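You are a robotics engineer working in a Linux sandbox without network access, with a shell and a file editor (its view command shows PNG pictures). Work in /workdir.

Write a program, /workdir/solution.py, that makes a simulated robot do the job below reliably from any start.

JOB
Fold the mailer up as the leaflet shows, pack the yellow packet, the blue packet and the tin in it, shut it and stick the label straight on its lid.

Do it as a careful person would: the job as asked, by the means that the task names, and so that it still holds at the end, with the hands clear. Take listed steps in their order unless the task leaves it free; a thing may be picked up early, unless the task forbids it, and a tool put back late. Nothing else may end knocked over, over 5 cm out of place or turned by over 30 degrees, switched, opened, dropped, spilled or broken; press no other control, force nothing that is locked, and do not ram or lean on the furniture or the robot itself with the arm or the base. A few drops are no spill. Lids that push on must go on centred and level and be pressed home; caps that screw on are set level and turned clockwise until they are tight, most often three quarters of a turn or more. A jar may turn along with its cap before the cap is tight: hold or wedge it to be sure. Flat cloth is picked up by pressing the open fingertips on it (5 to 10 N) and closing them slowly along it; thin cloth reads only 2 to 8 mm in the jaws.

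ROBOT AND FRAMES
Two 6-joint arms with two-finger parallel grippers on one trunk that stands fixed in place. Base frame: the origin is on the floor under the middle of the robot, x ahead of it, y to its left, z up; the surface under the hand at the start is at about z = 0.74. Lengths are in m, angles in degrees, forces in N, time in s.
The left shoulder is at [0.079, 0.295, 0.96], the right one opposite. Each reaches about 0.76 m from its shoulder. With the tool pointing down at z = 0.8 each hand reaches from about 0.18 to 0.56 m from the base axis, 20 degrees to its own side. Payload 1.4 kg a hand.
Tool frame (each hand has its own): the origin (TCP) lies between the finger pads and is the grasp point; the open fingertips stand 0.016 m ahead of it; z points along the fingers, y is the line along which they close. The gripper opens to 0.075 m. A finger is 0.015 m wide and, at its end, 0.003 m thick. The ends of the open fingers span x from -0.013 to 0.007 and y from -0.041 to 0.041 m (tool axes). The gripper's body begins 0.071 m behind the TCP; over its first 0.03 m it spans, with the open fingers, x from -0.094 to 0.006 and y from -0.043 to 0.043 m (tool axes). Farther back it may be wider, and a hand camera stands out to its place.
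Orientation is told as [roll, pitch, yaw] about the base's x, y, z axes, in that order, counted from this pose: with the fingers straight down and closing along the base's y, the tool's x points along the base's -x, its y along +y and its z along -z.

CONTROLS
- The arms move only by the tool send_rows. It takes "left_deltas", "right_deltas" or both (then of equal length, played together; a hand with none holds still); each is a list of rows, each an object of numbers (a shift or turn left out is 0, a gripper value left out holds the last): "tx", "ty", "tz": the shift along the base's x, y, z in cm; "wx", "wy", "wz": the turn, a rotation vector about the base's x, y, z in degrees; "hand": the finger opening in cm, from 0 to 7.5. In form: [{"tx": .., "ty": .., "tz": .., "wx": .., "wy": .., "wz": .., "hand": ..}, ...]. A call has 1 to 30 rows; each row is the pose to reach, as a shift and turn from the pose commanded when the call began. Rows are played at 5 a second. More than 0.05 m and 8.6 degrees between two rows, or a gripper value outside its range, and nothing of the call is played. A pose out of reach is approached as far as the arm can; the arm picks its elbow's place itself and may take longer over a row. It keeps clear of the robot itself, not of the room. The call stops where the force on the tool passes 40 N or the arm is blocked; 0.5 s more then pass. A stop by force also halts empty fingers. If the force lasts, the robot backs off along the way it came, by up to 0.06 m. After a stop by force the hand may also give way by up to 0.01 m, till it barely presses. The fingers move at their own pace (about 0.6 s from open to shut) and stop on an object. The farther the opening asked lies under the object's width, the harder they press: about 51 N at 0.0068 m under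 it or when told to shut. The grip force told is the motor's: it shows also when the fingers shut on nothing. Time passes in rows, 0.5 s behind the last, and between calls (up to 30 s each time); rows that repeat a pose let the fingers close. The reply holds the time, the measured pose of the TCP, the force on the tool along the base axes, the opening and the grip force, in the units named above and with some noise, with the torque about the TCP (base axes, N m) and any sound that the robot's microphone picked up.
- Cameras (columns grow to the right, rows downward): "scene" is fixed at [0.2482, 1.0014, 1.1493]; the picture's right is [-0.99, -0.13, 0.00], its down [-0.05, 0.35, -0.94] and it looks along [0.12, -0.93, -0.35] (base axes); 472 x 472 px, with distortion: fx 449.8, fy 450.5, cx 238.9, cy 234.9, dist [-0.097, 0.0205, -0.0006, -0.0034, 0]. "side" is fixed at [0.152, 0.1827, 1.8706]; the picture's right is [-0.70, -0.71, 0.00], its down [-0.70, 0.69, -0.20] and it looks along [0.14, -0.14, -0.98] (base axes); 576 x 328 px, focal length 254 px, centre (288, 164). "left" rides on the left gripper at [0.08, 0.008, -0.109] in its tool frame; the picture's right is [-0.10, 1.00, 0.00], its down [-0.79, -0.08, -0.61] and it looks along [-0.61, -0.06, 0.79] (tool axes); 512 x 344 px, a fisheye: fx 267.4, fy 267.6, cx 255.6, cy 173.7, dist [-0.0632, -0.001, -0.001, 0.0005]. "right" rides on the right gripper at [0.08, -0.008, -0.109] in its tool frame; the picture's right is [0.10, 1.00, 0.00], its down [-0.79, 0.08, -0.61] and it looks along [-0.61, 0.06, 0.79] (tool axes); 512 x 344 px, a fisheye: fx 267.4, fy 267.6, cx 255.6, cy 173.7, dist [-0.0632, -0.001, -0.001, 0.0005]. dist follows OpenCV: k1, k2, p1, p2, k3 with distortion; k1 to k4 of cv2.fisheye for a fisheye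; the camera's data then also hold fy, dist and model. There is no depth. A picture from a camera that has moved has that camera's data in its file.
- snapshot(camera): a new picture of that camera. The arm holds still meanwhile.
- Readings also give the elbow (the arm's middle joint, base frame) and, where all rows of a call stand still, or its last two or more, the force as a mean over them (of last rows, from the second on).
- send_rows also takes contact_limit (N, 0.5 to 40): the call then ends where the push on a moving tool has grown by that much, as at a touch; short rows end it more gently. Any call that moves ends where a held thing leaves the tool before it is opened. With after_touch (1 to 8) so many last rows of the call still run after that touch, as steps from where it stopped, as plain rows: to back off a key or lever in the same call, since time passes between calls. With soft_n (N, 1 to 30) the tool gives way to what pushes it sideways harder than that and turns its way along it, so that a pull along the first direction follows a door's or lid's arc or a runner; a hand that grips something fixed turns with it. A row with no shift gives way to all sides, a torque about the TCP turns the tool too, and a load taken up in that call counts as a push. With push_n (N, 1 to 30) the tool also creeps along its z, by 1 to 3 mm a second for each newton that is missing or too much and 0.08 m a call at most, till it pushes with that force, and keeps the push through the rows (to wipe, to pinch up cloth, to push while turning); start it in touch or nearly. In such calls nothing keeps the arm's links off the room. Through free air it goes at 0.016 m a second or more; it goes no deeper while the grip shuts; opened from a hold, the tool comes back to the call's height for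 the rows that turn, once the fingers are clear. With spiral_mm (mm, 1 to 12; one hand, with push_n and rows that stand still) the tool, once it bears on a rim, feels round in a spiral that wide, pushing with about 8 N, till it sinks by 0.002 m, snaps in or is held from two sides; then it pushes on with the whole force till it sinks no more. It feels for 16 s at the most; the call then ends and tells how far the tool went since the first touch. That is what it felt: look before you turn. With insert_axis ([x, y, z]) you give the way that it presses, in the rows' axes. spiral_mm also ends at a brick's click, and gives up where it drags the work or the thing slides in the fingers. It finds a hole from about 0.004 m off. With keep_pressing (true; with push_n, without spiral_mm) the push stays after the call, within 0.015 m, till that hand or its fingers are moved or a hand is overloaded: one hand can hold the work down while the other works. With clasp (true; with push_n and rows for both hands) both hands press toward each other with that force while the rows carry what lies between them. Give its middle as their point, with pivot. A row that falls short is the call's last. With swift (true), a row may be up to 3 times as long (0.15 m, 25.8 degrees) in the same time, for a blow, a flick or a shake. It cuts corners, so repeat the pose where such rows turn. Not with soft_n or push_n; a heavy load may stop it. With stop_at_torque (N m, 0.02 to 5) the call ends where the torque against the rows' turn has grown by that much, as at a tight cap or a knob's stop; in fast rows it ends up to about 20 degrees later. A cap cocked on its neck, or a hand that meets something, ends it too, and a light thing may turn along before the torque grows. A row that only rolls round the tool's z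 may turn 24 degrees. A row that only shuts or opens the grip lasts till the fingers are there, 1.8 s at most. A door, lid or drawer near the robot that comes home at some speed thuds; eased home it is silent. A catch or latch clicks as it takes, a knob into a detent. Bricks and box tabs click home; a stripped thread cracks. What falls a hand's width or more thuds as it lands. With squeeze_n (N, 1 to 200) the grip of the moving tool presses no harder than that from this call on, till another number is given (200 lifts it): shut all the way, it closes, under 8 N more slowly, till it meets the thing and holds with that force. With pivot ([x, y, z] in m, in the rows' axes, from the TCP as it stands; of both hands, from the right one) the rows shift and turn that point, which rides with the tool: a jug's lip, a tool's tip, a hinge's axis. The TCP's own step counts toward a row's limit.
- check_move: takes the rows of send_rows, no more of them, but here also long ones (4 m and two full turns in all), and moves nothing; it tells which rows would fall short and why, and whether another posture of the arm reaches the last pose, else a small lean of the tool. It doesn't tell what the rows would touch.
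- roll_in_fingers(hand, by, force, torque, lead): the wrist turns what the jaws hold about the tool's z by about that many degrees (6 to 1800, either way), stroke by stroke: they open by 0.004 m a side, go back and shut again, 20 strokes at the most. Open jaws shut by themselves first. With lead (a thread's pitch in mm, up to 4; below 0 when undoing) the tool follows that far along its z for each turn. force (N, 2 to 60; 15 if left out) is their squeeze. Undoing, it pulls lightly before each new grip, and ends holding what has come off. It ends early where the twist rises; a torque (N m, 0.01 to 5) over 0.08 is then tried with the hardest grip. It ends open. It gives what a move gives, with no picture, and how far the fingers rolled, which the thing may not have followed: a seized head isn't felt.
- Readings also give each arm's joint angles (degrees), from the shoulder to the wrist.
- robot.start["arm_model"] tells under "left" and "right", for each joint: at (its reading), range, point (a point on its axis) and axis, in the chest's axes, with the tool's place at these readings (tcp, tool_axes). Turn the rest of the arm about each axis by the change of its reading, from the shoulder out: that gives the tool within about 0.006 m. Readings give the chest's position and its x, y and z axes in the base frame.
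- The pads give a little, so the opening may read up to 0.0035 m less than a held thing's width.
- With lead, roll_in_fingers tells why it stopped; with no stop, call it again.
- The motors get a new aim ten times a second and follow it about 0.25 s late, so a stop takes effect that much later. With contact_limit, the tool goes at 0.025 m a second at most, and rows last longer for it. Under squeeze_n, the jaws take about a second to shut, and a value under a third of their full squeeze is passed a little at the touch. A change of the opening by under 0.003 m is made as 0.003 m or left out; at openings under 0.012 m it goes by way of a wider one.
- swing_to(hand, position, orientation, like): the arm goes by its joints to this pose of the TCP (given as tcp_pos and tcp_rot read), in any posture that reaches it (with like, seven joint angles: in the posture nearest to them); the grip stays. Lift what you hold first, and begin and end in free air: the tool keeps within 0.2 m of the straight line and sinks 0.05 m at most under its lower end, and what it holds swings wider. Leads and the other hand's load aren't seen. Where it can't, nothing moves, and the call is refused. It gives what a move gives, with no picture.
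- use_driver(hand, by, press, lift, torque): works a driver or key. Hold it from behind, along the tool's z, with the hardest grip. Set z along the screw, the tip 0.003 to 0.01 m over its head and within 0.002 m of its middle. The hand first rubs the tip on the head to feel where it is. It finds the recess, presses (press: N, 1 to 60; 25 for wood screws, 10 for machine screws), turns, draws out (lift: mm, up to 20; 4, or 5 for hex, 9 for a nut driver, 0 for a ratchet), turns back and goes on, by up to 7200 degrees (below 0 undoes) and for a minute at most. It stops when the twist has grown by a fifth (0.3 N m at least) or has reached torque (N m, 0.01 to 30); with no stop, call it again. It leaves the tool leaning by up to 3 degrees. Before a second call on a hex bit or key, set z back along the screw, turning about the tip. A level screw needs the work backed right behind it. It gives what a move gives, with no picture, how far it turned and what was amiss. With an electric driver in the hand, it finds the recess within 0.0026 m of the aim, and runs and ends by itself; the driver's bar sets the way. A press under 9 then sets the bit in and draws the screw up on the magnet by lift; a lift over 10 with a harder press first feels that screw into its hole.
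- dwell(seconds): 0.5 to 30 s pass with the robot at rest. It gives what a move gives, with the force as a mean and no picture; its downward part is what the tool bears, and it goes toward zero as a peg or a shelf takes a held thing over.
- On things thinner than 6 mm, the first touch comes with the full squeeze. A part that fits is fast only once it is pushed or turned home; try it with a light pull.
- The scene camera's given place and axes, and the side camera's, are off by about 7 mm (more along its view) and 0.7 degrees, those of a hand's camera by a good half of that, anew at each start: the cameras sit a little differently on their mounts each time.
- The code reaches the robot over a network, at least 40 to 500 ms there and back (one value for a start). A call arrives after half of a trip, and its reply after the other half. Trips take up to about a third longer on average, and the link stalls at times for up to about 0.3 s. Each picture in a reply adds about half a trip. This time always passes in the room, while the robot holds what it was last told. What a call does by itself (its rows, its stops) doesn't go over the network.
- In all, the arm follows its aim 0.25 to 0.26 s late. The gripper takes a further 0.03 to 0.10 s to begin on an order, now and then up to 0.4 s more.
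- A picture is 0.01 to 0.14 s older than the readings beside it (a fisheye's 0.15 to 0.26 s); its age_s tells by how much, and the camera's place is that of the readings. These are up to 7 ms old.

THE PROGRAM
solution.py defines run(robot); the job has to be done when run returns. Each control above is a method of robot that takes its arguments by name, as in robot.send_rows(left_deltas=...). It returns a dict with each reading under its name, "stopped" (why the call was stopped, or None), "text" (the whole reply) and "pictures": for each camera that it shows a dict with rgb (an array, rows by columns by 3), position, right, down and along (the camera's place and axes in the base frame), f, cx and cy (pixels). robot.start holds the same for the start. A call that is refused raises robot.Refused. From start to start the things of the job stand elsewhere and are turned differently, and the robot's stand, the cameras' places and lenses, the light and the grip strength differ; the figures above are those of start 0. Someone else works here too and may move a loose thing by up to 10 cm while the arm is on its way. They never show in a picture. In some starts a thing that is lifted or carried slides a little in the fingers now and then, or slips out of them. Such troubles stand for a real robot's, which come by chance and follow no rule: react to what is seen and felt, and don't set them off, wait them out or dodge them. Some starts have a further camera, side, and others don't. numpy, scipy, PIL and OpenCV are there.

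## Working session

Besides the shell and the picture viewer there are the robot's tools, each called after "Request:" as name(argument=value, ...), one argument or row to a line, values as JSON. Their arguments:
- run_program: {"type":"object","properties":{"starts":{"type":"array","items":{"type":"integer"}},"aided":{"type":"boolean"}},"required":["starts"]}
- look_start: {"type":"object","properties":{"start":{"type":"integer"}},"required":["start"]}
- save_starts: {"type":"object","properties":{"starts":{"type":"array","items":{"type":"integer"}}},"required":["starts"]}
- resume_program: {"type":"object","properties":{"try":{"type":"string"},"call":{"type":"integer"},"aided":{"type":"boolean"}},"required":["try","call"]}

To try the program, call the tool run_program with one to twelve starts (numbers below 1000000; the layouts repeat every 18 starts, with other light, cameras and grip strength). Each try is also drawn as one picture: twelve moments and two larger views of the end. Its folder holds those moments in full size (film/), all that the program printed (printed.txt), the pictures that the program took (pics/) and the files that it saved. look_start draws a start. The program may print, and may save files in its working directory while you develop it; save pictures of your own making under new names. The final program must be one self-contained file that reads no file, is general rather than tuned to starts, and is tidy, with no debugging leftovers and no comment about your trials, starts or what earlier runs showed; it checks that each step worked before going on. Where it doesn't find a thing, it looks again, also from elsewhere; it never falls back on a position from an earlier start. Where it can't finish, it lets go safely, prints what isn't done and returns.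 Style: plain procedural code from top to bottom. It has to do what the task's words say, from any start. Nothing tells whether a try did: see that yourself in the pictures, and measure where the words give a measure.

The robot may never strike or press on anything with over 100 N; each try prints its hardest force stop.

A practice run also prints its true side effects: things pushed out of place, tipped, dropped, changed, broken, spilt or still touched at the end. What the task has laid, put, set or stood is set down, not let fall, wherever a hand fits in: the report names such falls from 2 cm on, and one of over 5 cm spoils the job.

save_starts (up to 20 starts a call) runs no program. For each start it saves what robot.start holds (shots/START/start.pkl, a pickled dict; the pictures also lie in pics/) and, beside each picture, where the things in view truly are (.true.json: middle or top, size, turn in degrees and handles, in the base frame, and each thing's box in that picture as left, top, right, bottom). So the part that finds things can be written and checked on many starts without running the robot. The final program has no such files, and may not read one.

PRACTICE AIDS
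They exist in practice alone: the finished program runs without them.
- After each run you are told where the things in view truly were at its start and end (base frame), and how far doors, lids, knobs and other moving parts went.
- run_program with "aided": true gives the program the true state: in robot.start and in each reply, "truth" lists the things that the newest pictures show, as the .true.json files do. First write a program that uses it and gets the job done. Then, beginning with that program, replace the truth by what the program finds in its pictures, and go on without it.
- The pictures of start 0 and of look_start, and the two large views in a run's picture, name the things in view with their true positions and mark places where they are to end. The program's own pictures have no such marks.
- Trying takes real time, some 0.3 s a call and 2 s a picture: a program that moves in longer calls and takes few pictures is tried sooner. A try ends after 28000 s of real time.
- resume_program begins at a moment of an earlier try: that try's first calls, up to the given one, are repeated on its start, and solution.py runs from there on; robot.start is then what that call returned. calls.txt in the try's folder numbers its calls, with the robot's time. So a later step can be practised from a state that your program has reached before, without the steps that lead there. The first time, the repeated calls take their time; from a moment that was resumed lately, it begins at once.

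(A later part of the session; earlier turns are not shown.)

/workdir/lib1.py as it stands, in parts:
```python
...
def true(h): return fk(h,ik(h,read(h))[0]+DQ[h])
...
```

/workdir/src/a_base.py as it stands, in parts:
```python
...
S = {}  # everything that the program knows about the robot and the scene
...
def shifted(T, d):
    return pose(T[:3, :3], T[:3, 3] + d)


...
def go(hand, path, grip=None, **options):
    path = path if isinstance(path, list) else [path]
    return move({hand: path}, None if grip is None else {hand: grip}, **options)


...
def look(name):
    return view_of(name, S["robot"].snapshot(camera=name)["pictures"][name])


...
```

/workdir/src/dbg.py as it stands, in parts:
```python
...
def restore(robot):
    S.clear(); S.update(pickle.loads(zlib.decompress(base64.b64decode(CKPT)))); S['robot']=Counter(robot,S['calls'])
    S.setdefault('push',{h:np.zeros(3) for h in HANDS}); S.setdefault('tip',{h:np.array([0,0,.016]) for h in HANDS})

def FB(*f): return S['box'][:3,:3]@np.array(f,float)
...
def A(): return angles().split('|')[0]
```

```bash
cd /workdir; cat src/a_base.py; cat src/dbg.py; cat exp.py
```

```text
"""Fold a roll-end mailer, pack it, shut it and label it with two arms."""
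import cv2
import numpy as np
from scipy.ndimage import map_coordinates
from scipy.optimize import least_squares
from scipy.spatial.transform import Rotation

HANDS = ("left", "right")
SIDE = {"left": -1, "right": 1}
OTHER = {"left": "right", "right": "left"}
TABLE = 0.74
UP = np.array([0.0, 0.0, 1.0])
OPEN = 0.075
S = {}  # everything that the program knows about the robot and the scene


class Failed(Exception):
    """A step could not be done."""


# ---------------------------------------------------------------- geometry

def sind(a):
    return np.sin(np.radians(a))


def cosd(a):
    return np.cos(np.radians(a))


def wrap(a):
    return (a + 180) % 360 - 180


def unit(v):
    v = np.asarray(v, float)
    return v / np.linalg.norm(v)


def cross(a, b):
    return np.array([a[1] * b[2] - a[2] * b[1], a[2] * b[0] - a[0] * b[2], a[0] * b[1] - a[1] * b[0]])


def rot(v):
    return cv2.Rodrigues(np.asarray(v, float))[0]


def rotvec(R):
    return Rotation.from_matrix(R).as_rotvec()


def turn(axis, degrees):
    return rot(np.asarray(axis, float) * np.radians(degrees))


def pose(R=np.eye(3), p=(0, 0, 0)):
    T = np.eye(4)
    T[:3, :3], T[:3, 3] = R, p
    return T


def inv(T):
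    return pose(T[:3, :3].T, -T[:3, :3].T @ T[:3, 3])


def apply(T, P):
    return np.asarray(P, float) @ T[:3, :3].T + T[:3, 3]


def nudge(x):
    return pose(rot(x[:3]), x[3:6])


def shifted(T, d):
    return pose(T[:3, :3], T[:3, 3] + d)


def on_table(x, y, yaw):
    return pose(turn(UP, yaw), (x, y, TABLE))


def flat(T):
    return np.array([T[0, 3], T[1, 3], np.degrees(np.arctan2(T[1, 0], T[0, 0]))])


def axes(z, x):
    """The rotation whose third axis is z and whose first lies nearest to x."""
    z = unit(z)
    x = unit(np.asarray(x, float) - z * (np.asarray(x, float) @ z))
    return np.stack([x, cross(z, x), z], 1)


def between(A, B, s):
    return pose(rot(rotvec(B[:3, :3] @ A[:3, :3].T) * s) @ A[:3, :3], A[:3, 3] + (B[:3, 3] - A[:3, 3]) * s)


def gap(A, B):
    """Distance (m) and angle (degrees) between two poses."""
    c = (np.trace(B[:3, :3] @ A[:3, :3].T) - 1) / 2
    return np.linalg.norm(B[:3, 3] - A[:3, 3]), np.degrees(np.arccos(np.clip(c, -1, 1)))


# ---------------------------------------------------------------- arm kinematics

LIMITS = np.radians([[-148, 173], [-88, 118], [2, 175], [-88, 88], [2, 178], [-118, 118]])
UPPER, FORE, WRIST, BEND = 0.264, 0.2522, 0.074, np.radians(-13.76)
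TCP = np.array([0.044, 0, 0.1663])


def shoulder(hand):
    return np.array([0.06, -0.3 * SIDE[hand], 0.96])


def chain(hand, q):
    """Shoulder, elbow, wrist and hand joint, the axis of the last but one joint, and the tool's pose."""
    sg = SIDE[hand]
    out = np.array([np.cos(q[0]), sg * np.sin(q[0]), 0])
    lean = np.array([q[1], q[1] + q[2] + BEND, q[1] + q[2] + q[3], q[1] + q[2] + q[3] - np.pi / 2])
    d = np.outer(np.sin(lean), out) + np.outer(np.cos(lean), UP)
    points = shoulder(hand) + np.cumsum([0.02 * out, UPPER * d[0], FORE * d[1], WRIST * d[2]], 0)
    R = rot(-sg * d[3] * (q[4] - np.pi / 2)) @ np.stack([-d[3], cross(UP, out), d[2]], 1) @ rot(UP * sg * q[5])
    return points, d[3], pose(R, points[3] + R @ TCP)


def fk(hand, q):
    return chain(hand, q)[2]


def jacobian(hand, q, point):
    """Rows: how each joint moves a point that rides with the tool (first three) and turns the tool."""
    points, swing, T = chain(hand, q)
    sg = SIDE[hand]
    level = np.array([-sg * np.sin(q[0]), np.cos(q[0]), 0])
    spins = np.array([sg * UP, level, level, level, -sg * swing, sg * T[:3, 2]])
    return np.c_[np.cross(spins, point - np.vstack([shoulder(hand), points, points[3]])), spins]


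def ik(hand, T):
    """Joint angles for a tool pose, and the degrees left to the nearest limit."""
    sg, R = SIDE[hand], T[:3, :3]
    w = T[:3, 3] - R @ TCP - shoulder(hand)
    heading = np.arctan2(w[1], w[0])
    out = np.array([np.cos(heading), np.sin(heading), 0])
    left = cross(UP, out)
    lean = np.arctan2(R[:, 2] @ out, R[2, 2]) % (2 * np.pi)
    u = np.sin(lean) * out + np.cos(lean) * UP
    a = np.sin(lean) * UP - np.cos(lean) * out
    swing = np.arctan2(R[:, 2] @ left, R[:, 2] @ u)
    roll = np.arctan2(R[:, 0] @ (np.cos(swing) * left - np.sin(swing) * u), -R[:, 0] @ a)
    w = w - WRIST * u - 0.02 * out
    c = (w @ w - UPPER ** 2 - FORE ** 2) / (2 * UPPER * FORE)
    knee = np.arccos(np.clip(c, -1, 1))
    first = np.arctan2(w @ out, w[2]) - np.arctan2(FORE * np.sin(knee), UPPER + FORE * np.cos(knee))
    q = np.array([sg * heading, first, knee - BEND, lean - first - knee + BEND, np.pi / 2 - sg * swing, sg * roll])
    stretch = knee - 0.3 if c < 1 else 0.7 - c
    return q, np.degrees(min((q - LIMITS[:, 0]).min(), (LIMITS[:, 1] - q).min(), stretch))


# ---------------------------------------------------------------- moving

STIFFNESS = np.array([80.0, 80, 80, 10, 10, 10])  # N m per radian
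LAG = np.radians([0.2, 0.33, 0.25, 0.25, 0.28, 0.18])  # by which friction keeps each joint behind its aim


def read_pose(hand):
    reply = S["reply"]
    R = Rotation.from_euler("xyz", reply[hand + "_tcp_rot"], degrees=True).as_matrix()
    return pose(R @ np.diag([-1.0, 1, -1]), reply[hand + "_tcp_pos"])


def true_pose(hand, T=None):
    """The tool's pose with the calibrated joint offsets taken into account."""
    return fk(hand, ik(hand, read_pose(hand) if T is None else T)[0] + S["offset"][hand])


def spare(hand, T):
    q, margin = ik(hand, T)
    q = q - S["offset"][hand]
    return min(margin + 3, np.degrees(min((q - LIMITS[:, 0]).min(), (LIMITS[:, 1] - q).min())))


def force(hand):
    return np.array(S["reply"].get(hand + "_mean force", S["reply"][hand + "_ft_force"]))


def width(hand):
    return S["reply"][hand + "_grip_width"]


def start_up(robot):
    S.clear()
    S.update(robot=robot, reply=robot.start, white={})
    S["offset"] = {h: np.zeros(6) for h in HANDS}
    S["mount"] = {h: np.zeros(6) for h in HANDS}
    S["slack"] = {h: np.zeros(6) for h in HANDS}
    S["push"] = {h: np.zeros(3) for h in HANDS}
    S["tip"] = {h: np.array([0, 0, 0.016]) for h in HANDS}
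    S["sent"] = {h: read_pose(h) for h in HANDS}
    S["aim"] = dict(S["sent"])
    for name, picture in robot.start["pictures"].items():
        S["white"][name] = white_point(picture["rgb"])


def send(commands, grips, options):
    """Play commanded poses as rows. False if the robot stopped or fell short."""
    calls = {}
    for hand, poses in commands.items():
        base, rows = S["sent"][hand], []
        for T in poses:
            values = [*((T[:3, 3] - base[:3, 3]) * 100), *np.degrees(rotvec(T[:3, :3] @ base[:3, :3].T))]
            rows.append(dict(zip(("tx", "ty", "tz", "wx", "wy", "wz"), map(float, values))))
            if hand in grips:
                rows[-1]["hand"] = float(np.clip(grips[hand] * 100, 0, 7.5))
        calls[hand + "_deltas"] = rows
    reply = S["reply"] = S["robot"].send_rows(**calls, **options)
    done = True
    for hand in HANDS:
        if hand in commands:
            S["sent"][hand] = commands[hand][-1]
        if reply["stopped"] or any(key.startswith(hand + " hand out of reach") for key in reply):
            print("#DBG stop", hand, reply["stopped"], [v for k, v in reply.items() if "out of reach" in k])
            S["sent"][hand], S["aim"][hand], S["push"][hand], done = read_pose(hand), true_pose(hand), np.zeros(3), False
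    return done


def command(hand, T, push):
    """The pose to ask for so that the tool comes to T and presses there with the force `push`."""
    q = ik(hand, T)[0]
    bend = jacobian(hand, q, apply(T, S["tip"][hand]))[:, :3] @ push / STIFFNESS
    return fk(hand, q - S["offset"][hand] + LAG * S["slack"][hand] + bend)


def move(paths, grips=None, step=0.035, twist=7.0, rest=2, **options):
    """Lead the hands side by side through their waypoints: true tool poses, or (pose, force to press with)."""
    rows = {hand: [(S["aim"][hand], S["push"][hand])] for hand in paths}
    for i in range(max(map(len, paths.values()))):
        legs, count = {}, 1
        for hand, path in paths.items():
            end = path[min(i, len(path) - 1)]
            legs[hand] = (*rows[hand][-1], *(end if isinstance(end, tuple) else (end, np.zeros(3))))
            A, f, B, g = legs[hand]
            d, a = gap(A, B)
            far, round_ = gap(command(hand, A, f), command(hand, B, g))
            count = max(count, int(np.ceil(max(d / step, a / twist, far / 0.04, round_ / 7.2, np.linalg.norm(g - f) / 3) - 1e-3)))
        for hand, (A, f, B, g) in legs.items():
            rows[hand] += [(between(A, B, s), f + (g - f) * s) for s in np.arange(1, count + 1) / count]
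    commands = {}
    for hand, poses in rows.items():
        before, commands[hand] = ik(hand, poses[0][0])[0], []
        for T, push in poses[1:]:
            q = ik(hand, T)[0]
            if spare(hand, T) < 0:
                print("#DBG limit", hand, np.round(np.degrees(q)))
            S["slack"][hand] = np.clip(S["slack"][hand] + (q - before) / (0.5 * LAG), -1, 1)
            commands[hand].append(command(hand, T, push))
            before = q
        commands[hand] += commands[hand][-1:] * rest
        S["aim"][hand], S["push"][hand] = poses[-1]
    for i in range(0, len(commands[hand]), 30):
        if not send({h: c[i:i + 30] for h, c in commands.items()}, grips or {}, options):
            return False
    return True


def go(hand, path, grip=None, **options):
    path = path if isinstance(path, list) else [path]
    return move({hand: path}, None if grip is None else {hand: grip}, **options)


def joint_path(hand, A, B):
    """Poses on the way from A to B when all joints turn evenly."""
    a, b = ik(hand, A)[0], ik(hand, B)[0]
    count = int(np.degrees(abs(b - a).max()) / 5) + 1
    return [fk(hand, a + (b - a) * (i + 1) / count) for i in range(count)]


# ---------------------------------------------------------------- cameras

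def nominal_mount(hand):
    sg = SIDE[hand]
    return pose(axes((-0.609, 0.0597 * sg, 0.791), (0.0975 * sg, 0.9952, 0)), (0.08, -0.008 * sg, -0.1093))


def white_point(rgb):
    pixels = rgb[::3, ::3].reshape(-1, 3).astype(float) + 1
    tint = pixels / pixels.mean(1, keepdims=True)
    grey = (np.ptp(tint, axis=1) < 0.25) & (pixels.mean(1) > 70)
    return np.median(tint[grey], 0) if grey.sum() > 100 else np.ones(3)


def view_of(name, picture):
    """A picture with its colours balanced and its camera's best known pose."""
    view = dict(picture, name=name)
    view["pose"] = pose(axes(picture["along"], picture["right"]), picture["position"])
    if name in HANDS:
        view["joints"] = ik(name, view["pose"] @ inv(nominal_mount(name)))[0]
        view["pose"] = camera_pose(name, view["joints"], S["offset"][name], S["mount"][name])
    colour = cv2.GaussianBlur(picture["rgb"].astype(np.float32), (0, 0), 0.7) / S["white"][name].astype(np.float32)
    view["light"] = colour.mean(2)
    view["tint"] = colour / (view["light"][..., None] + 6)
    red, green, blue = view["tint"].transpose(2, 0, 1)
    view["pink"] = red - green - 2.5 * np.maximum(green - blue - 0.08, 0)
    return view


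def camera_pose(hand, q, offset, mount):
    return fk(hand, q + offset) @ nominal_mount(hand) @ nudge(mount)


def look(name):
    return view_of(name, S["robot"].snapshot(camera=name)["pictures"][name])


def project(view, P, T=None):
    """Pixels of base-frame points; T stands in for the camera's pose."""
    T = view["pose"] if T is None else T
    x, y, z = np.moveaxis((np.asarray(P) - T[:3, 3]) @ T[:3, :3], -1, 0)
    if view.get("model") == "fisheye":
        r = np.hypot(x, y) + 1e-12
        t = np.minimum(np.arctan2(r, z), 1.7)
        scale = t * np.polyval([*view["dist"][::-1], 1], t * t) / r
        u, v = x * scale, y * scale
    else:
        u, v = np.clip(x / np.maximum(z, 1e-6), -1.5, 1.5), np.clip(y / np.maximum(z, 1e-6), -1.5, 1.5)
        if "dist" in view:
            k1, k2, p1, p2, k3 = view["dist"]
            r2 = u * u + v * v
            scale = np.polyval([k3, k2, k1, 1], r2)
            u, v = u * scale + 2 * p1 * u * v + p2 * (r2 + 2 * u * u), v * scale + p1 * (r2 + 2 * v * v) + 2 * p2 * u * v
    return np.stack([view["f"] * u + view["cx"], view.get("fy", view["f"]) * v + view["cy"]], -1)


def sample(image, pixels, outside=0.0):
    return map_coordinates(image, [pixels[..., 1], pixels[..., 0]], order=1, cval=outside)


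import pickle
np.set_printoptions(precision=4, suppress=True, linewidth=200)
def angles(t=None):
    t=t or S['reply'].get('truth') or []
    m=[x for x in t if x['name']=='mailer']
    return ' '.join(f"{''.join(w[0] for w in x['name'].split()[1:]) if x['name']!='mailer lid' else 'lid'}={x['now']:.0f}" for x in t if abs(x.get('now',0))>0.5)+(f" | {m[0]['centre']} {m[0]['yaw']} t{m[0]['tilt']}" if m else '')
def at(p,z,x,pt=(0,0,16)):
    R=axes(z,x); return S['box']@pose(R,(np.array(p,float)-R@pt)/1000)
def sh(h,tag='',pt=(0,0,16)):
    f=lambda T:apply(inv(S['box'])@T,np.array(pt)/1000)*1000
    print(tag,h[0],'t=%.0f'%S['reply']['clock'],np.round(f(true_pose(h)),1),'err',np.round(f(true_pose(h))-f(S['aim'][h]),1),'F',np.round(force(h)@S['box'][:3,:3],1),'w%.1f'%(width(h)*1000),angles())
def dump():
    print('STATE',repr({k:{h:np.round(S[k][h],6).tolist() for h in HANDS} for k in ('offset','mount','slack','sent','aim')}|{'box':np.round(S['box'],6).tolist()}))
import base64, zlib
class Counter:
    def __init__(s,r,n=0): s.r=r; s.n=n; s.start=r.start; s.Refused=r.Refused
    def __getattr__(s,k):
        f=getattr(s.r,k)
        def g(**kw):
            s.n+=1; o=f(**kw)
            if 'truth' in o: S['truth']=o['truth']
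            return o
        return g
def checkpoint(name):
    st={k:v for k,v in S.items() if k not in ('robot',)}; st['calls']=S['robot'].n
    st['reply']={k:v for k,v in S['reply'].items() if k!='pictures'}
    pickle.dump(st,open(f'ck_{name}.pkl','wb')); print('CK',name,S['robot'].n)
def restore(robot):
    S.clear(); S.update(pickle.loads(zlib.decompress(base64.b64decode(CKPT)))); S['robot']=Counter(robot,S['calls'])
    S.setdefault('push',{h:np.zeros(3) for h in HANDS}); S.setdefault('tip',{h:np.array([0,0,.016]) for h in HANDS})

def FB(*f): return S['box'][:3,:3]@np.array(f,float)
def tip(h): return apply(inv(S['box'])@true_pose(h),S['tip'][h])*1000
def tbox():
    m=[x for x in S['truth'] if x['name']=='mailer']
    return on_table(*m[0]['centre'][:2],m[0]['yaw']) if m else None
def sync():
    if 'tcorr' not in S: S['tcorr']=S['box']@inv(tbox())
    if tbox() is not None: S['box']=S['tcorr']@tbox()
def ang(n): return [x['now'] for x in S['truth'] if x['name']=='mailer '+n]
def fest(h):
    """force at the tip from the joints' deflection, box frame"""
    q=ik(h,read_pose(h))[0]; qc=ik(h,S['sent'][h])[0]; J=jacobian(h,q,apply(read_pose(h),S['tip'][h]))[:,:3]
    w=1/(LAG*STIFFNESS); return np.linalg.lstsq(J*w[:,None],(qc-q)*STIFFNESS*w,rcond=None)[0]@S['box'][:3,:3]
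def both(paths,grips=None,**o): return move({h:joint_path(h,S['aim'][h],T) for h,T in paths.items()},grips,**o)
def spatula(fwd,psi,phi,sigma,sgn):
    """rotation (box frame): pad of the finger at tool y=-sgn faces fwd"""
    fwd=np.array(fwd,float); R=axes(-UP,sgn*cross(fwd,-UP))   # y*sgn = fwd
    return turn(UP,sgn*psi)@R@turn((1,0,0),-sgn*phi)@turn((0,1,0),-sigma)
def A(): return angles().split('|')[0]
def run(robot):
    restore(robot); robot=S['robot']
    D=[0,sind(20),-cosd(20)]; X=[0,-1,0]
    H=lambda x,y,z:at([x,y,z],D,X)
    go('left',[H(-45,0,3),H(-45,0,10),H(20,-110,10)],step=0.02); go('left',[H(20,-110,3),(H(20,-110,3),FB(0,0,-8))],step=0.003)
    pt=np.array((0,-20,16.)); S['tip']['right']=pt/1000
    def P(a,r=125,o=(0,55,0)):
        R=spatula((-1,0,0),*o,1); return S['box']@pose(R,(np.array([90.7+r*cosd(a),15,r*sind(a)])-R@pt)/1000)
    a0=60
    for a,back,wait in ((50,50,1),(113,50,0),(113,50,0),(113,50,30),(140,60,0),(160,70,0),(170,75,0)):
        go('right',[P(b) for b in [*np.arange(a0,a,10),a]],step=0.02)
        print(a,A(),np.round(tip('right')))
        if wait: robot.dwell(seconds=wait)
        go('right',[P(b) for b in [*np.arange(a,back,-10),back]],step=0.02); print(' back',A()); a0=back
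    robot.dwell(seconds=30); print(A())
    look('scene'); checkpoint('w')
```

```bash
cd /workdir; cat src/b_blank.py; cat tools/build.py tools/dry.py tools/geo.py; cat runs/023_start15/printed.txt; ls runs/023_start15 runs/023_start15/*/
```

```text
# ---------------------------------------------------------------- the flat blank

CARD = 0.0027
HALF_OUTLINE = [
    (10, -126), (87.3, -126), (87.3, -124), (113, -123), (137.5, -108), (137.5, -55.5), (164, -55.5), (164, -52),
    (170.5, -51), (241.5, -48), (241.5, -37), (244, -36), (244, -19), (241.5, -18), (241.5, 18), (244, 19), (244, 36),
    (241.5, 37), (241.5, 48), (170.5, 51), (164, 52), (164, 55.5), (137.5, 55.5), (137.5, 108), (113, 123), (87.3, 124),
    (82, 128), (95, 133), (110, 141), (125, 153), (138, 166), (143.5, 175), (143.5, 202), (80, 224), (79.3, 231),
    (75, 232), (75, 278), (72, 287), (65, 294.5), (55, 297.5)]
OUTLINE = np.array(HALF_OUTLINE + [(-x, y) for x, y in HALF_OUTLINE[::-1]]) / 1000
CELL = 0.005
GRID = np.stack(np.meshgrid(np.arange(-0.15, 1.05, CELL), np.arange(-0.75, 0.8, CELL), [TABLE], indexing="ij"), -1)[:, :, 0]


def along_edges(polygon, spacing):
    """Points along an anticlockwise polygon, with the direction of the edge at each."""
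    points, directions = [], []
    for a, b in zip(polygon, np.roll(polygon, -1, 0)):
        count = int(np.linalg.norm(b - a) / spacing)
        points += [a + (b - a) * (i + 0.5) / count for i in range(count)]
        directions += [unit(b - a)] * count
    return np.array(points), np.array(directions)


def pink_evidence(view):
    """The table from above: +1 where it shows pink, -1 where it shows something else, 0 where it is hidden."""
    pixels = project(view, GRID)
    seen = sample(view["light"], pixels) > 0.5 * np.percentile(view["light"], 70)
    return (np.clip((sample(view["pink"], pixels) - 0.17) * 12, -1, 1) * seen).astype(np.float32)


def search_blank(views):
    """The blank's rough pose, and the share of it that the pictures show pink."""
    evidence = np.clip(sum(map(pink_evidence, views)), -1, 1)
    half, best = 66, (-np.inf, None)
    for yaw in range(0, 360, 4):
        shape = np.zeros((2 * half + 1,) * 2, np.float32)
        corners = OUTLINE @ turn(UP, yaw)[:2, :2].T / CELL + half
        cv2.fillPoly(shape, [np.round(corners[:, ::-1] * 16).astype(np.int32)], 1, shift=4)
        rim = cv2.dilate(shape, np.ones((9, 9))) - shape
        scores = cv2.matchTemplate(evidence, shape - 0.7 * rim, cv2.TM_CCORR)
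        i, j = np.unravel_index(scores.argmax(), scores.shape)
        if scores[i, j] > best[0]:
            share = (shape * (evidence[i:i + 2 * half + 1, j:j + 2 * half + 1] > 0)).sum() / shape.sum()
            best = (scores[i, j], on_table(*GRID[i + half, j + half, :2], yaw), share)
    return best[1:]


def pink_edges(view, pixels, normals, reach):
    """How far along each normal the picture turns from pink to plain, and whether it does."""
    steps = np.arange(-reach - 3, reach + 3.1, 0.5)
    probe = pixels[:, None] + normals[:, None] * steps[:, None]
    pink, light = sample(view["pink"], probe, np.nan), sample(view["light"], probe)
    drop = np.nan_to_num(pink[:, 4:-8] - pink[:, 8:-4])
    drop *= (light[:, 12:] > 0.7 * light[:, :-12]) & (pink[:, :-12] > 0.2) & (pink[:, 12:] < 0.17) & (light[:, :-12] > 35)
    rows, j = np.arange(len(drop)), np.clip(drop.argmax(1), 1, drop.shape[1] - 2)
    before, peak, after = drop[rows, j - 1], drop[rows, j], drop[rows, j + 1]
    fine = np.clip(0.5 * (before - after) / np.minimum(before - 2 * peak + after, -1e-6), -1, 1)
    return steps[6:-6][j] + 0.5 * fine, peak > 0.08


def image_normals(view, points, tangents, outward, T=None):
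    pixels = project(view, points, T)
    t = project(view, points + tangents * 1e-3, T) - pixels
    normals = t[:, ::-1] * [1, -1] / (np.linalg.norm(t, axis=1, keepdims=True) + 1e-9)
    flip = ((project(view, points + outward * 1e-3, T) - pixels) * normals).sum(1) < 0
    normals[flip] *= -1
    return pixels, normals


def fit_blank(view, blank):
    """The camera's pose in the blank's frame from the outline, with its weight matrix; None if it does not fit."""
    points, tangents = along_edges(OUTLINE, 0.004)
    keep = (abs(points[:, 0]) > 0.011) | (points[:, 1] > 0)
    points = np.c_[points, np.full(len(points), CARD / 2)][keep]
    tangents = np.c_[tangents, np.zeros(len(tangents))][keep]
    T = inv(blank) @ view["pose"]
    for reach in (24, 16, 10, 6, 4, 3):
        pixels, normals = image_normals(view, points, tangents, np.cross(tangents, UP), T)
        offsets, good = pink_edges(view, pixels, normals, reach)
        if good.sum() < 100:
            return None
        target = (pixels + normals * offsets[:, None])[good]

        def misfit(x):
            errors = ((project(view, points[good], T @ nudge(x)) - target) * normals[good]).sum(1)
            return np.r_[errors, x[3:] * 50]

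        fit = least_squares(misfit, np.zeros(6), loss="soft_l1", f_scale=reach / 6, x_scale=0.01, max_nfev=8)
        T = T @ nudge(fit.x)
    if np.median(abs(fit.fun)) > 0.55:
        return None
    spread = np.linalg.inv(fit.jac.T @ fit.jac) * 1.0 ** 2 + np.diag([0.002] * 3 + [0.0006] * 3) ** 2
    return T, np.linalg.cholesky(np.linalg.inv(spread)).T


# ---------------------------------------------------------------- calibration of the arms on the blank

def solve_calibration(shots, blanks):
    """Joint offsets, camera mounts and the blank's poses that explain all shots; returns the last shot's misfit."""
    prior = np.tile(np.r_[np.radians([1.5, 1.5, 1.5, 3, 2, 3]), np.radians([0.4] * 3), [0.004] * 3], 2)

    def misfit(x):
        errors = [x[:24] / prior]
        for hand, q, T, weight, index in shots:
            arm = x[12 * HANDS.index(hand):][:12]
            D = inv(on_table(*x[24 + 3 * index:][:3]) @ T) @ camera_pose(hand, q, arm[:6], arm[6:])
            errors.append(weight @ np.r_[cv2.Rodrigues(D[:3, :3])[0].ravel(), D[:3, 3]])
        return np.concatenate(errors)

    start = np.concatenate([np.r_[S["offset"][h], S["mount"][h]] for h in HANDS] + [flat(b) for b in blanks])
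    scale = np.r_[prior, [0.01, 0.01, 1] * len(blanks)]
    fit = least_squares(misfit, start, x_scale=scale, max_nfev=8)
    return fit.x, np.linalg.norm(fit.fun[-6:])


def keep_calibration(x, blanks):
    for i, hand in enumerate(HANDS):
        S["aim"][hand] = fk(hand, ik(hand, S["aim"][hand])[0] - S["offset"][hand] + x[12 * i:12 * i + 6])
        S["offset"][hand], S["mount"][hand] = x[12 * i:12 * i + 6], x[12 * i + 6:12 * i + 12]
    blanks[:] = [on_table(*b) for b in x[24:].reshape(-1, 3)]
    S["box"] = blanks[-1]


def parked(hand):
    return pose(axes((0.25, 0, -1), (-1, 0, 0)), (0.3, -0.42 * SIDE[hand], 0.98))


def calibration_poses(hand, count):
    """Varied, reachable poses in free air from which the hand's camera sees the blank."""
    rng = np.random.default_rng(1)
    middle = apply(S["box"], (0, 0.05, 0))
    out = unit((middle - shoulder(hand)) * [1, 1, 0])
    found = []
    for _ in range(1500):
        z = turn(UP, rng.uniform(-100, 100)) @ out * np.tan(np.radians(rng.uniform(0, 50))) - UP
        R = axes(z, turn(UP, rng.uniform(-105, 105)) @ -out)
        sight = R @ unit((-0.4, 0, 0.9))
        if sight[2] > -0.6:
            continue
        camera = middle + sight * rng.uniform(0.22, 0.3) / sight[2] + np.r_[rng.uniform(-0.04, 0.04, 2), 0]
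        T = pose(R, camera - R @ (0.08, 0, -0.109))
        q, margin = ik(hand, T)
        lowest = apply(T, [(0, 0.04, 0.016), (0, -0.04, 0.016), (-0.094, 0, -0.06), (0.1, 0, -0.11)])
        if margin > 12 and lowest[:, 2].min() > TABLE + 0.11 and 0.22 < lowest[:, 0].min() and lowest[:, 0].max() < 0.57:
            if (lowest[:, 1] * SIDE[hand]).max() < 0.2:
                found.append((q, T))
    if len(found) < count:
        raise Failed("no place to look at the blank from")
    joints = np.array([q for q, _ in found]) * [2, 1.5, 1, 1, 1, 0.7]
    chosen = [int(np.linalg.norm(joints - joints.mean(0), axis=1).argmin())]
    while len(chosen) < count:
        chosen.append(int(np.linalg.norm(joints[:, None] - joints[chosen], axis=2).min(1).argmax()))
    order = chosen[:1]
    while len(order) < count:
        order.append(min(set(chosen) - set(order), key=lambda i: abs(joints[i] - joints[order[-1]]).max()))
    return [found[i][1] for i in order]


def glide(hand, T, grip=None):
    """Through free air, by the joints, never lower than the lower end."""
    floor = min(S["aim"][hand][2, 3], T[2, 3])
    path = [shifted(P, UP * max(0, floor - P[2, 3])) for P in joint_path(hand, S["aim"][hand], T)]
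    return go(hand, path, grip, rest=4)


def calibrate():
    """Find the blank, and learn from pictures of it how far each arm's readings are off."""
    move({h: joint_path(h, S["aim"][h], parked(h)) for h in HANDS}, {h: OPEN for h in HANDS})
    S["box"], share = search_blank([look("scene"), look("left"), look("right")])
    if share < 0.4:
        S["box"] = on_table(0.42, 0, -90)
    shots, blanks = [], []
    for hand in HANDS:
        for T in calibration_poses(hand, 8):
            glide(hand, T)
            view = look(hand)
            guess = S["box"]
            fit = fit_blank(view, guess) if any(s[0] == hand for s in shots) else None
            if fit is None:
                guess = search_blank([view])[0]
                fit = fit_blank(view, guess)
            if fit is None:
                print("#DBG no fit")
                continue
            blanks += [] if blanks else [guess]
            x, misfit = solve_calibration(shots + [(hand, view["joints"], *fit, len(blanks) - 1)], blanks)
            if misfit > 7:  # the blank has been moved
                blanks.append(on_table(*flat(view["pose"] @ inv(fit[0]))))
                x, misfit = solve_calibration(shots + [(hand, view["joints"], *fit, len(blanks) - 1)], blanks)
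            shots.append((hand, view["joints"], *fit, len(blanks) - 1))
            keep_calibration(x, blanks)
            print("#DBG cal", hand, round(misfit, 1), len(blanks), np.round(np.degrees(S["offset"][hand]), 1), np.round(flat(S["box"]), 4))
        glide(hand, parked(hand))
        if sum(s[0] == hand for s in shots) < 5:
            raise Failed("the blank was not seen well enough")
#!/usr/bin/env python3
"""build.py [ckpt.pkl] : src/[a-z]_*.py + dbg + exp.py -> solution.py"""
import sys,glob,base64,zlib,pickle
s=''.join(open(f).read() for f in sorted(glob.glob('/workdir/src/?_*.py')))+open('/workdir/src/dbg.py').read()
if len(sys.argv)>1:
    b=open(sys.argv[1],'rb').read(); s+=f'\nCKPT={base64.b64encode(zlib.compress(b))!r}\n'; print('resume at call',pickle.loads(b)['calls'])
s+='\n'+open('/workdir/exp.py').read()
open('/workdir/solution.py','w').write(s); compile(s,'solution.py','exec')
#!/usr/bin/env python3
"""dry.py : run solution.py (with embedded checkpoint) on a fake ideal robot; reports joint limits only"""
import sys,io,contextlib,os
os.chdir('/workdir/tmp')
g={}; exec(open('/workdir/solution.py').read(),g); S=g['S']; np=g['np']
class Fake:
    start={}; Refused=Exception
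    def reply(s):
        r=dict(S['reply']); r['stopped']=None; r.setdefault('clock',0); [r.setdefault(h+k,v) for h in g['HANDS'] for k,v in (('_ft_force',[0,0,0]),('_grip_width',0))]; S.setdefault('truth',[]); r={k:v for k,v in r.items() if 'out of reach' not in k}
        for h in g['HANDS']:
            q=g['ik'](h,S['aim'][h])[0]-S['offset'][h]; T=g['fk'](h,q)
            r[h+'_tcp_pos']=T[:3,3]; r[h+'_tcp_rot']=g['Rotation'].from_matrix(T[:3,:3]@np.diag([-1.,1,-1])).as_euler('xyz',degrees=True)
        return r
    def send_rows(s,**k):
        for h in g['HANDS']:
            low[h]=min(low[h],g['spare'](h,S['aim'][h]))
        return s.reply()
    def dwell(s,**k): return s.reply()
low={h:99 for h in g['HANDS']}
g['look']=lambda n:None; g['checkpoint']=lambda n:None
o=io.StringIO()
try:
    with contextlib.redirect_stdout(o): g['run'](Fake())
finally:
    L=o.getvalue().splitlines(); lim=[l for l in L if 'limit' in l]
    if len(sys.argv)>1: print('\n'.join(l for l in L if 'limit' not in l))
    print('limits:',len(lim),lim[:2],lim[-1:],{h:round(v) for h,v in low.items()})
import numpy as np, cv2, json, pickle, glob
from scipy.spatial.transform import Rotation as Rot
def load_pic(path):
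    c=json.load(open(path[:-4]+'.json')); c={k:(np.array(v) if isinstance(v,list) else v) for k,v in c.items()}
    c['rgb']=cv2.imread(path)[:,:,::-1].copy(); return c
def cam_pose(c):
    R=np.stack([c['right'],c['down'],c['along']],1); U,_,V=np.linalg.svd(R); return U@V,np.array(c['position'],float)
def proj_cam(c,P):
    x,y,z=P[...,0],P[...,1],P[...,2]; fx=c['f']; fy=c.get('fy',fx); m=c.get('model')
    if m=='fisheye':
        r=np.hypot(x,y)+1e-12; t=np.arctan2(r,z); k=c['dist']; t2=t*t
        s=t*(1+t2*(k[0]+t2*(k[1]+t2*(k[2]+t2*k[3]))))/r; u,v=x*s,y*s
    else:
        z=np.maximum(z,1e-6); u,v=x/z,y/z
        if m=='radial':
            k1,k2,p1,p2,k3=c['dist']; r2=u*u+v*v; s=1+r2*(k1+r2*(k2+r2*k3))
            u,v=u*s+2*p1*u*v+p2*(r2+2*u*u),v*s+p1*(r2+2*v*v)+2*p2*u*v
    return np.stack([fx*u+c['cx'],fy*v+c['cy']],-1)
def project(c,P,pose=None):
    R,p=pose if pose is not None else cam_pose(c)
    return proj_cam(c,(np.asarray(P)-p)@R)
def Rz(d): return Rot.from_euler('z',d,degrees=True).as_matrix()
def truth(s):
    th={}
    for f in glob.glob(f'/workdir/shots/{s}/pics/*.true.json'):
        for x in json.load(open(f))['things']:
            n=x['name']
            if n=='packet' and n in th and th[n]['centre']!=x['centre']: n='packet2'
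            th[n]=x
    return th
50 riw=1 rwt=1 row=57  [173.  16.  94.]
 back riw=1 rwt=1 row=57 
113 riw=2 rwt=3 row=111  [ 43.  14. 114.]
 back riw=1 rwt=1 row=59 
113 riw=2 rwt=3 row=112  [ 43.  15. 113.]
 back riw=1 rwt=1 row=61 
113 riw=2 rwt=2 row=112  [ 43.  13. 114.]
 back riw=1 rwt=1 row=62 
140 riw=3 rwt=4 row=138  [-5. 16. 83.]
 back rwt=4 row=131 riw=3 
160 riw=13 fw=1 rwt=34 row=141 bw=-1  [-24.  13.  44.]
 back rwt=18 row=124 riw=3 
170 riw=12 rwt=36 row=140  [-38.  11.  44.]
 back rwt=21 riw=3 row=123 
rwt=21 riw=3 row=123 
CK w 90
runs/023_start15:
calls.txt
ck_w.pkl
film
film.png
pics
printed.txt
solution.py

runs/023_start15/film/:
00_138s.png
01_147s.png
02_166s.png
03_179s.png
04_192s.png
05_221s.png
06_235s.png
07_251s.png
08_282s.png
09_300s.png
10_347s.png
11_347s.png

runs/023_start15/pics/:
100_scene.json
100_scene.png
125_scene.json
125_scene.png
```

View /workdir/runs/023_start15/film.png

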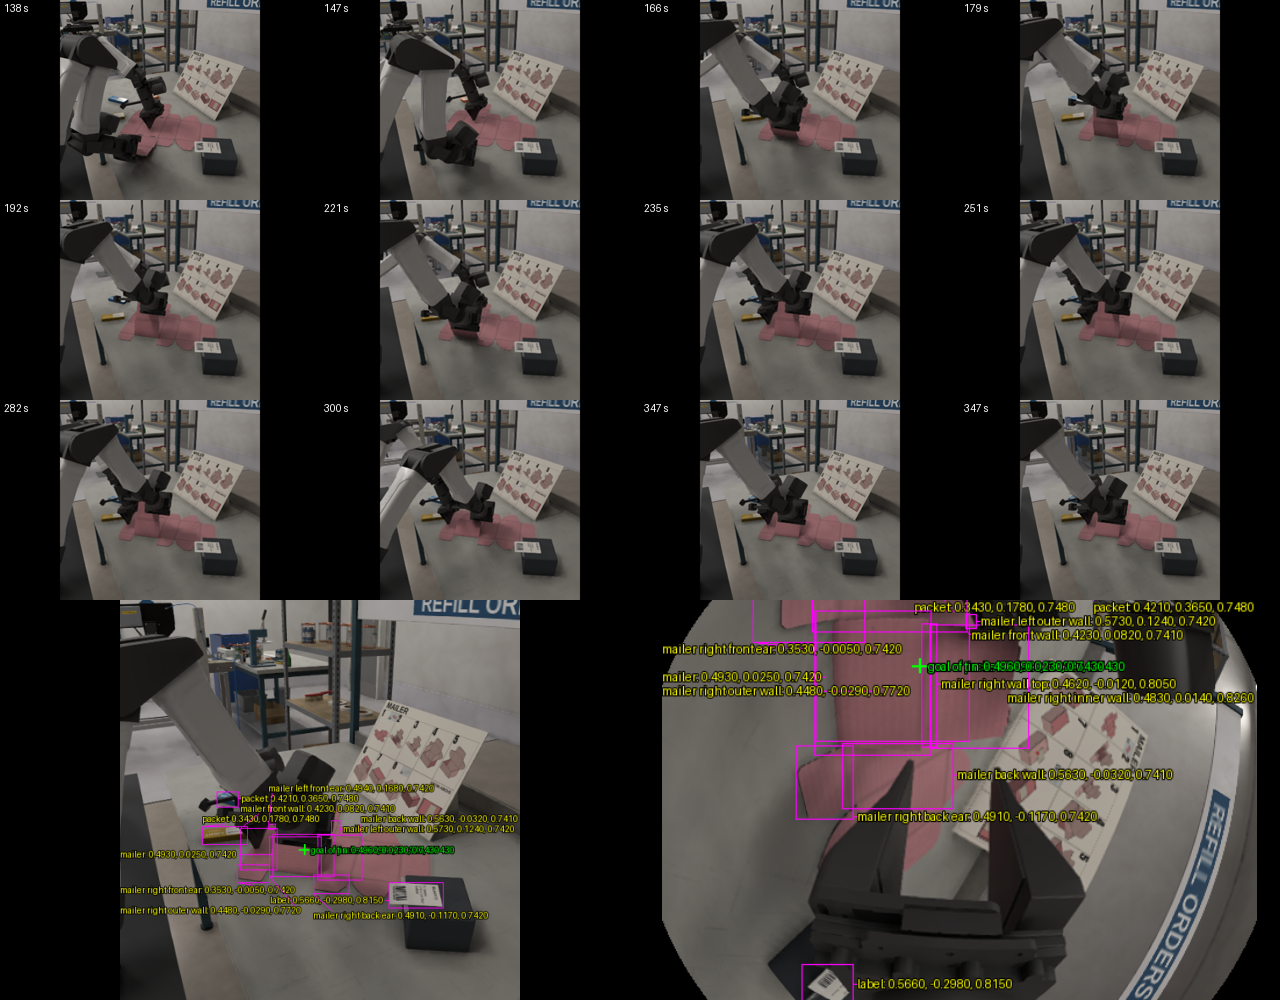

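```bash
cd /workdir; cat tools/layouts.py; python3 - <<'E'
import json,glob
d=json.load(open('shots/0/pics/'+sorted(__import__('os').listdir('shots/0/pics'))[2]))
print(list(d.keys()))
for f in glob.glob('shots/0/pics/*.true.json')[:2]:
    for x in json.load(open(f))['things']: print({k:v for k,v in x.items() if k!='box'})
    print()
E
ls tmp | head -50
```

```text
import sys; sys.path.insert(0,'/workdir/tools')
import numpy as np, cv2, json, glob
exec(open('/workdir/src/a_base.py').read()+open('/workdir/src/b_blank.py').read())
EDGE={**{s:.2 for s in (0,4,5,7,10,16)},**{s:.25 for s in (1,2,6,8,12,13,15)},**{s:.3 for s in (9,11,17)},3:.35,14:.35}
def things(s):
    out=[]
    for f in glob.glob(f'/workdir/shots/{s}/pics/*.true.json'):
        for t in json.load(open(f))['things']:
            if t['name'] in('mailer','packet','tin','label') and not any(o['centre']==t['centre'] for o in out): out.append(t)
    return out
if __name__=='__main__':
  ims=[]
  for s in range(18):
    im=np.full((260,340,3),255,np.uint8); k=260
    px=lambda P:np.round(np.c_[170-np.array(P)[:,1]*k,245-np.array(P)[:,0]*k]).astype(np.int32)
    cv2.line(im,*map(tuple,px([(EDGE[s],-1),(EDGE[s],1)]).tolist()),(0,0,0))
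    for h in HANDS: cv2.circle(im,tuple(px([shoulder(h)])[0].tolist()),int(.5*k),(200,200,200)); cv2.circle(im,tuple(px([shoulder(h)])[0].tolist()),3,(0,0,0))
    for t in things(s):
        T=on_table(*t['centre'][:2],t['yaw'])
        if t['name']=='mailer': P=np.c_[OUTLINE,0*OUTLINE[:,0]]; c=(180,150,250)
        else: P=np.array([[1,1,0],[-1,1,0],[-1,-1,0],[1,-1,0]])*np.array(t['size'])/2; c={'packet':(0,180,220),'tin':(40,80,150),'label':(0,0,0)}[t['name']]
        cv2.fillPoly(im,[px(apply(T,P))],c)
    cv2.putText(im,str(s),(5,20),0,.6,(0,0,0)); cv2.rectangle(im,(0,0),(339,259),(0,0,0)); ims.append(im)
  ims+= [ims[0]*0]*2
  cv2.imwrite('/workdir/tmp/a.png',np.vstack([np.hstack(ims[i:i+5]) for i in range(0,20,5)]))
['time_s', 'things']
{'name': 'mailer', 'centre': [0.37, -0.064, 0.741], 'size': [0.181, 0.108, 0.003], 'yaw': -26.0, 'tilt': 0, 'foot_top_z': [0.74, 0.743]}
{'name': 'packet', 'centre': [0.37, 0.46, 0.748], 'size': [0.116, 0.046, 0.016], 'yaw': -127.0, 'tilt': 0, 'foot_top_z': [0.74, 0.756]}
{'name': 'mailer inside', 'top': [0.372, -0.061, 0.743], 'size': [0.137, 0.081], 'yaw': -26.0}
{'name': 'packet', 'centre': [0.317, 0.224, 0.748], 'size': [0.116, 0.046, 0.016], 'yaw': 11.0, 'tilt': 0, 'foot_top_z': [0.74, 0.756]}
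{'name': 'tin', 'centre': [0.525, 0.387, 0.748], 'size': [0.116, 0.046, 0.016], 'yaw': 108.0, 'tilt': 0, 'foot_top_z': [0.74, 0.756]}
{'name': 'label', 'centre': [0.346, -0.384, 0.815], 'size': [0.06, 0.09, 0.0], 'yaw': -119.0, 'tilt': 0, 'foot_top_z': [0.814, 0.816]}
{'name': 'mailer front wall', 'centre': [0.331, -0.145, 0.741], 'moves': 'turns', 'axis': [-0.9, 0.44, 0.0], 'pivot': [0.347, -0.113, 0.741], 'now': 0.0, 'shut_open': [90.0, 0.0]}
{'name': 'mailer left front ear', 'centre': [0.231, -0.095, 0.741], 'handles': [[0.217, -0.084, 0.741]], 'moves': 'turns', 'axis': [0.44, 0.9, 0.0], 'pivot': [0.252, -0.108, 0.741], 'now': -0.0, 'shut_open': [90.0, 0.0]}
{'name': 'mailer left outer wall', 'centre': [0.256, -0.008, 0.741], 'moves': 'turns', 'axis': [0.44, 0.9, 0.0], 'pivot': [0.289, -0.024, 0.741], 'now': -0.0, 'shut_open': [90.0, 0.0]}
{'name': 'mailer right front ear', 'centre': [0.431, -0.194, 0.741], 'handles': [[0.449, -0.198, 0.741]], 'moves': 'turns', 'axis': [-0.44, -0.9, 0.0], 'pivot': [0.409, -0.185, 0.741], 'now': -0.0, 'shut_open': [90.0, 0.0]}
{'name': 'mailer back wall', 'centre': [0.41, 0.017, 0.741], 'moves': 'turns', 'axis': [0.9, -0.44, 0.0], 'pivot': [0.394, -0.016, 0.741], 'now': -0.0, 'shut_open': [90.0, 0.0]}
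{'name': 'mailer left lid wing', 'centre': [0.354, 0.143, 0.741], 'handles': [[0.332, 0.164, 0.741]], 'moves': 'turns', 'axis': [0.44, 0.9, 0.0], 'pivot': [0.378, 0.13, 0.741], 'now': 0.0, 'shut_open': [90.0, 0.0]}
{'name': 'mailer right outer wall', 'centre': [0.485, -0.121, 0.741], 'moves': 'turns', 'axis': [-0.44, -0.9, 0.0], 'pivot': [0.452, -0.104, 0.741], 'now': -0.0, 'shut_open': [90.0, 0.0]}
{'name': 'mailer left wall top', 'centre': [0.22, 0.009, 0.741], 'moves': 'turns', 'axis': [0.44, 0.9, 0.0], 'pivot': [0.223, 0.008, 0.741], 'now': -0.0, 'shut_open': [90.0, 0.0]}
{'name': 'mailer left back ear', 'centre': [0.31, 0.065, 0.741], 'handles': [[0.292, 0.069, 0.741]], 'moves': 'turns', 'axis': [0.44, 0.9, 0.0], 'pivot': [0.332, 0.056, 0.741], 'now': 0.0, 'shut_open': [90.0, 0.0]}
{'name': 'mailer right back ear', 'centre': [0.51, -0.034, 0.741], 'handles': [[0.524, -0.045, 0.741]], 'moves': 'turns', 'axis': [-0.44, -0.9, 0.0], 'pivot': [0.489, -0.021, 0.741], 'now': 0.0, 'shut_open': [90.0, 0.0]}

{'name': 'mailer', 'centre': [0.37, -0.064, 0.741], 'size': [0.181, 0.108, 0.003], 'yaw': -26.0, 'tilt': 0, 'foot_top_z': [0.74, 0.743]}
{'name': 'packet', 'centre': [0.37, 0.46, 0.748], 'size': [0.116, 0.046, 0.016], 'yaw': -127.0, 'tilt': 0, 'foot_top_z': [0.74, 0.756]}
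{'name': 'mailer inside', 'top': [0.372, -0.061, 0.743], 'size': [0.137, 0.081], 'yaw': -26.0}
{'name': 'packet', 'centre': [0.317, 0.224, 0.748], 'size': [0.116, 0.046, 0.016], 'yaw': 11.0, 'tilt': 0, 'foot_top_z': [0.74, 0.756]}
{'name': 'tin', 'centre': [0.525, 0.387, 0.748], 'size': [0.116, 0.046, 0.016], 'yaw': 108.0, 'tilt': 0, 'foot_top_z': [0.74, 0.756]}
{'name': 'label', 'centre': [0.346, -0.384, 0.815], 'size': [0.06, 0.09, 0.0], 'yaw': -119.0, 'tilt': 0, 'foot_top_z': [0.814, 0.816]}
{'name': 'mailer front wall', 'centre': [0.331, -0.145, 0.741], 'moves': 'turns', 'axis': [-0.9, 0.44, 0.0], 'pivot': [0.347, -0.113, 0.741], 'now': 0.0, 'shut_open': [90.0, 0.0]}
{'name': 'mailer left front ear', 'centre': [0.231, -0.095, 0.741], 'handles': [[0.217, -0.084, 0.741]], 'moves': 'turns', 'axis': [0.44, 0.9, 0.0], 'pivot': [0.252, -0.108, 0.741], 'now': -0.0, 'shut_open': [90.0, 0.0]}
{'name': 'mailer left outer wall', 'centre': [0.256, -0.008, 0.741], 'moves': 'turns', 'axis': [0.44, 0.9, 0.0], 'pivot': [0.289, -0.024, 0.741], 'now': -0.0, 'shut_open': [90.0, 0.0]}
{'name': 'mailer right front ear', 'centre': [0.431, -0.194, 0.741], 'handles': [[0.449, -0.198, 0.741]], 'moves': 'turns', 'axis': [-0.44, -0.9, 0.0], 'pivot': [0.409, -0.185, 0.741], 'now': -0.0, 'shut_open': [90.0, 0.0]}
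{'name': 'mailer back wall', 'centre': [0.41, 0.017, 0.741], 'moves': 'turns', 'axis': [0.9, -0.44, 0.0], 'pivot': [0.394, -0.016, 0.741], 'now': -0.0, 'shut_open': [90.0, 0.0]}
{'name': 'mailer left lid wing', 'centre': [0.354, 0.143, 0.741], 'handles': [[0.332, 0.164, 0.741]], 'moves': 'turns', 'axis': [0.44, 0.9, 0.0], 'pivot': [0.378, 0.13, 0.741], 'now': 0.0, 'shut_open': [90.0, 0.0]}
{'name': 'mailer right outer wall', 'centre': [0.485, -0.121, 0.741], 'moves': 'turns', 'axis': [-0.44, -0.9, 0.0], 'pivot': [0.452, -0.104, 0.741], 'now': -0.0, 'shut_open': [90.0, 0.0]}
{'name': 'mailer left wall top', 'centre': [0.22, 0.009, 0.741], 'moves': 'turns', 'axis': [0.44, 0.9, 0.0], 'pivot': [0.223, 0.008, 0.741], 'now': -0.0, 'shut_open': [90.0, 0.0]}
{'name': 'mailer left back ear', 'centre': [0.31, 0.065, 0.741], 'handles': [[0.292, 0.069, 0.741]], 'moves': 'turns', 'axis': [0.44, 0.9, 0.0], 'pivot': [0.332, 0.056, 0.741], 'now': 0.0, 'shut_open': [90.0, 0.0]}
{'name': 'mailer right back ear', 'centre': [0.51, -0.034, 0.741], 'handles': [[0.524, -0.045, 0.741]], 'moves': 'turns', 'axis': [-0.44, -0.9, 0.0], 'pivot': [0.489, -0.021, 0.741], 'now': 0.0, 'shut_open': [90.0, 0.0]}

a.png
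an.py
an2.py
avg.npy
b.png
c.png
cal0.pkl
cal8.pkl
t.py
```

```bash
cd /workdir; python3 tools/layouts.py; python3 - <<'E'
import json,glob
seen={}
for f in glob.glob('shots/*/pics/*.true.json'):
    for x in json.load(open(f))['things']:
        if 'shut_open' in x: seen.setdefault(x['name'],(x['shut_open'],'handles' in x))
        else: seen.setdefault(x['name'],x.get('size'))
for k,v in seen.items(): print(k,v)
E
cat > exp.py <<'E'
def run(robot):
    restore(robot); robot=S['robot']
    print(A())
    go('right',shifted(S['aim']['right'],FB(0.05,0,0.05))); print(A())
    go('left',shifted(S['aim']['left'],FB(0,0,0.003)),step=0.003); 
    go('left',shifted(S['aim']['left'],FB(0,-0.06,0.01)),step=0.02); print(A())
    go('left',shifted(S['aim']['left'],FB(0,-0.03,0.08)),step=0.02); print(A())
    look('scene'); print(A())
E
python3 tools/build.py runs/023_start15/ck_w.pkl; python3 tools/dry.py; tail -5 runs/023_start15/calls.txt
```

```text
mailer [0.181, 0.108, 0.003]
packet [0.116, 0.046, 0.016]
mailer inside [0.137, 0.081]
tin [0.116, 0.046, 0.016]
label [0.06, 0.09, 0.0]
mailer right front ear ([90.0, 0.0], True)
mailer front wall ([90.0, 0.0], False)
mailer right outer wall ([90.0, 0.0], False)
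mailer right wall top ([90.0, 0.0], False)
mailer right inner wall ([90.0, 0.0], True)
mailer left front ear ([90.0, 0.0], True)
mailer right back ear ([90.0, 0.0], True)
mailer back wall ([90.0, 0.0], False)
mailer left outer wall ([90.0, 0.0], False)
mailer left wall top ([90.0, 0.0], False)
label feeder [0.12, 0.118, 0.075]
mailer tuck flap ([90.0, 0.0], True)
mailer left lid wing ([90.0, 0.0], True)
mailer lid ([90.0, 0.0], False)
mailer left back ear ([90.0, 0.0], True)
mailer right lid wing ([90.0, 0.0], True)
mailer left inner wall ([90.0, 0.0], True)
resume at call 90
limits: 0 [] [] {'left': 49, 'right': 39}
86 305.4 s send_rows
87 310.7 s send_rows
88 315.9 s send_rows
89 346.6 s dwell
90 346.9 s snapshot
```

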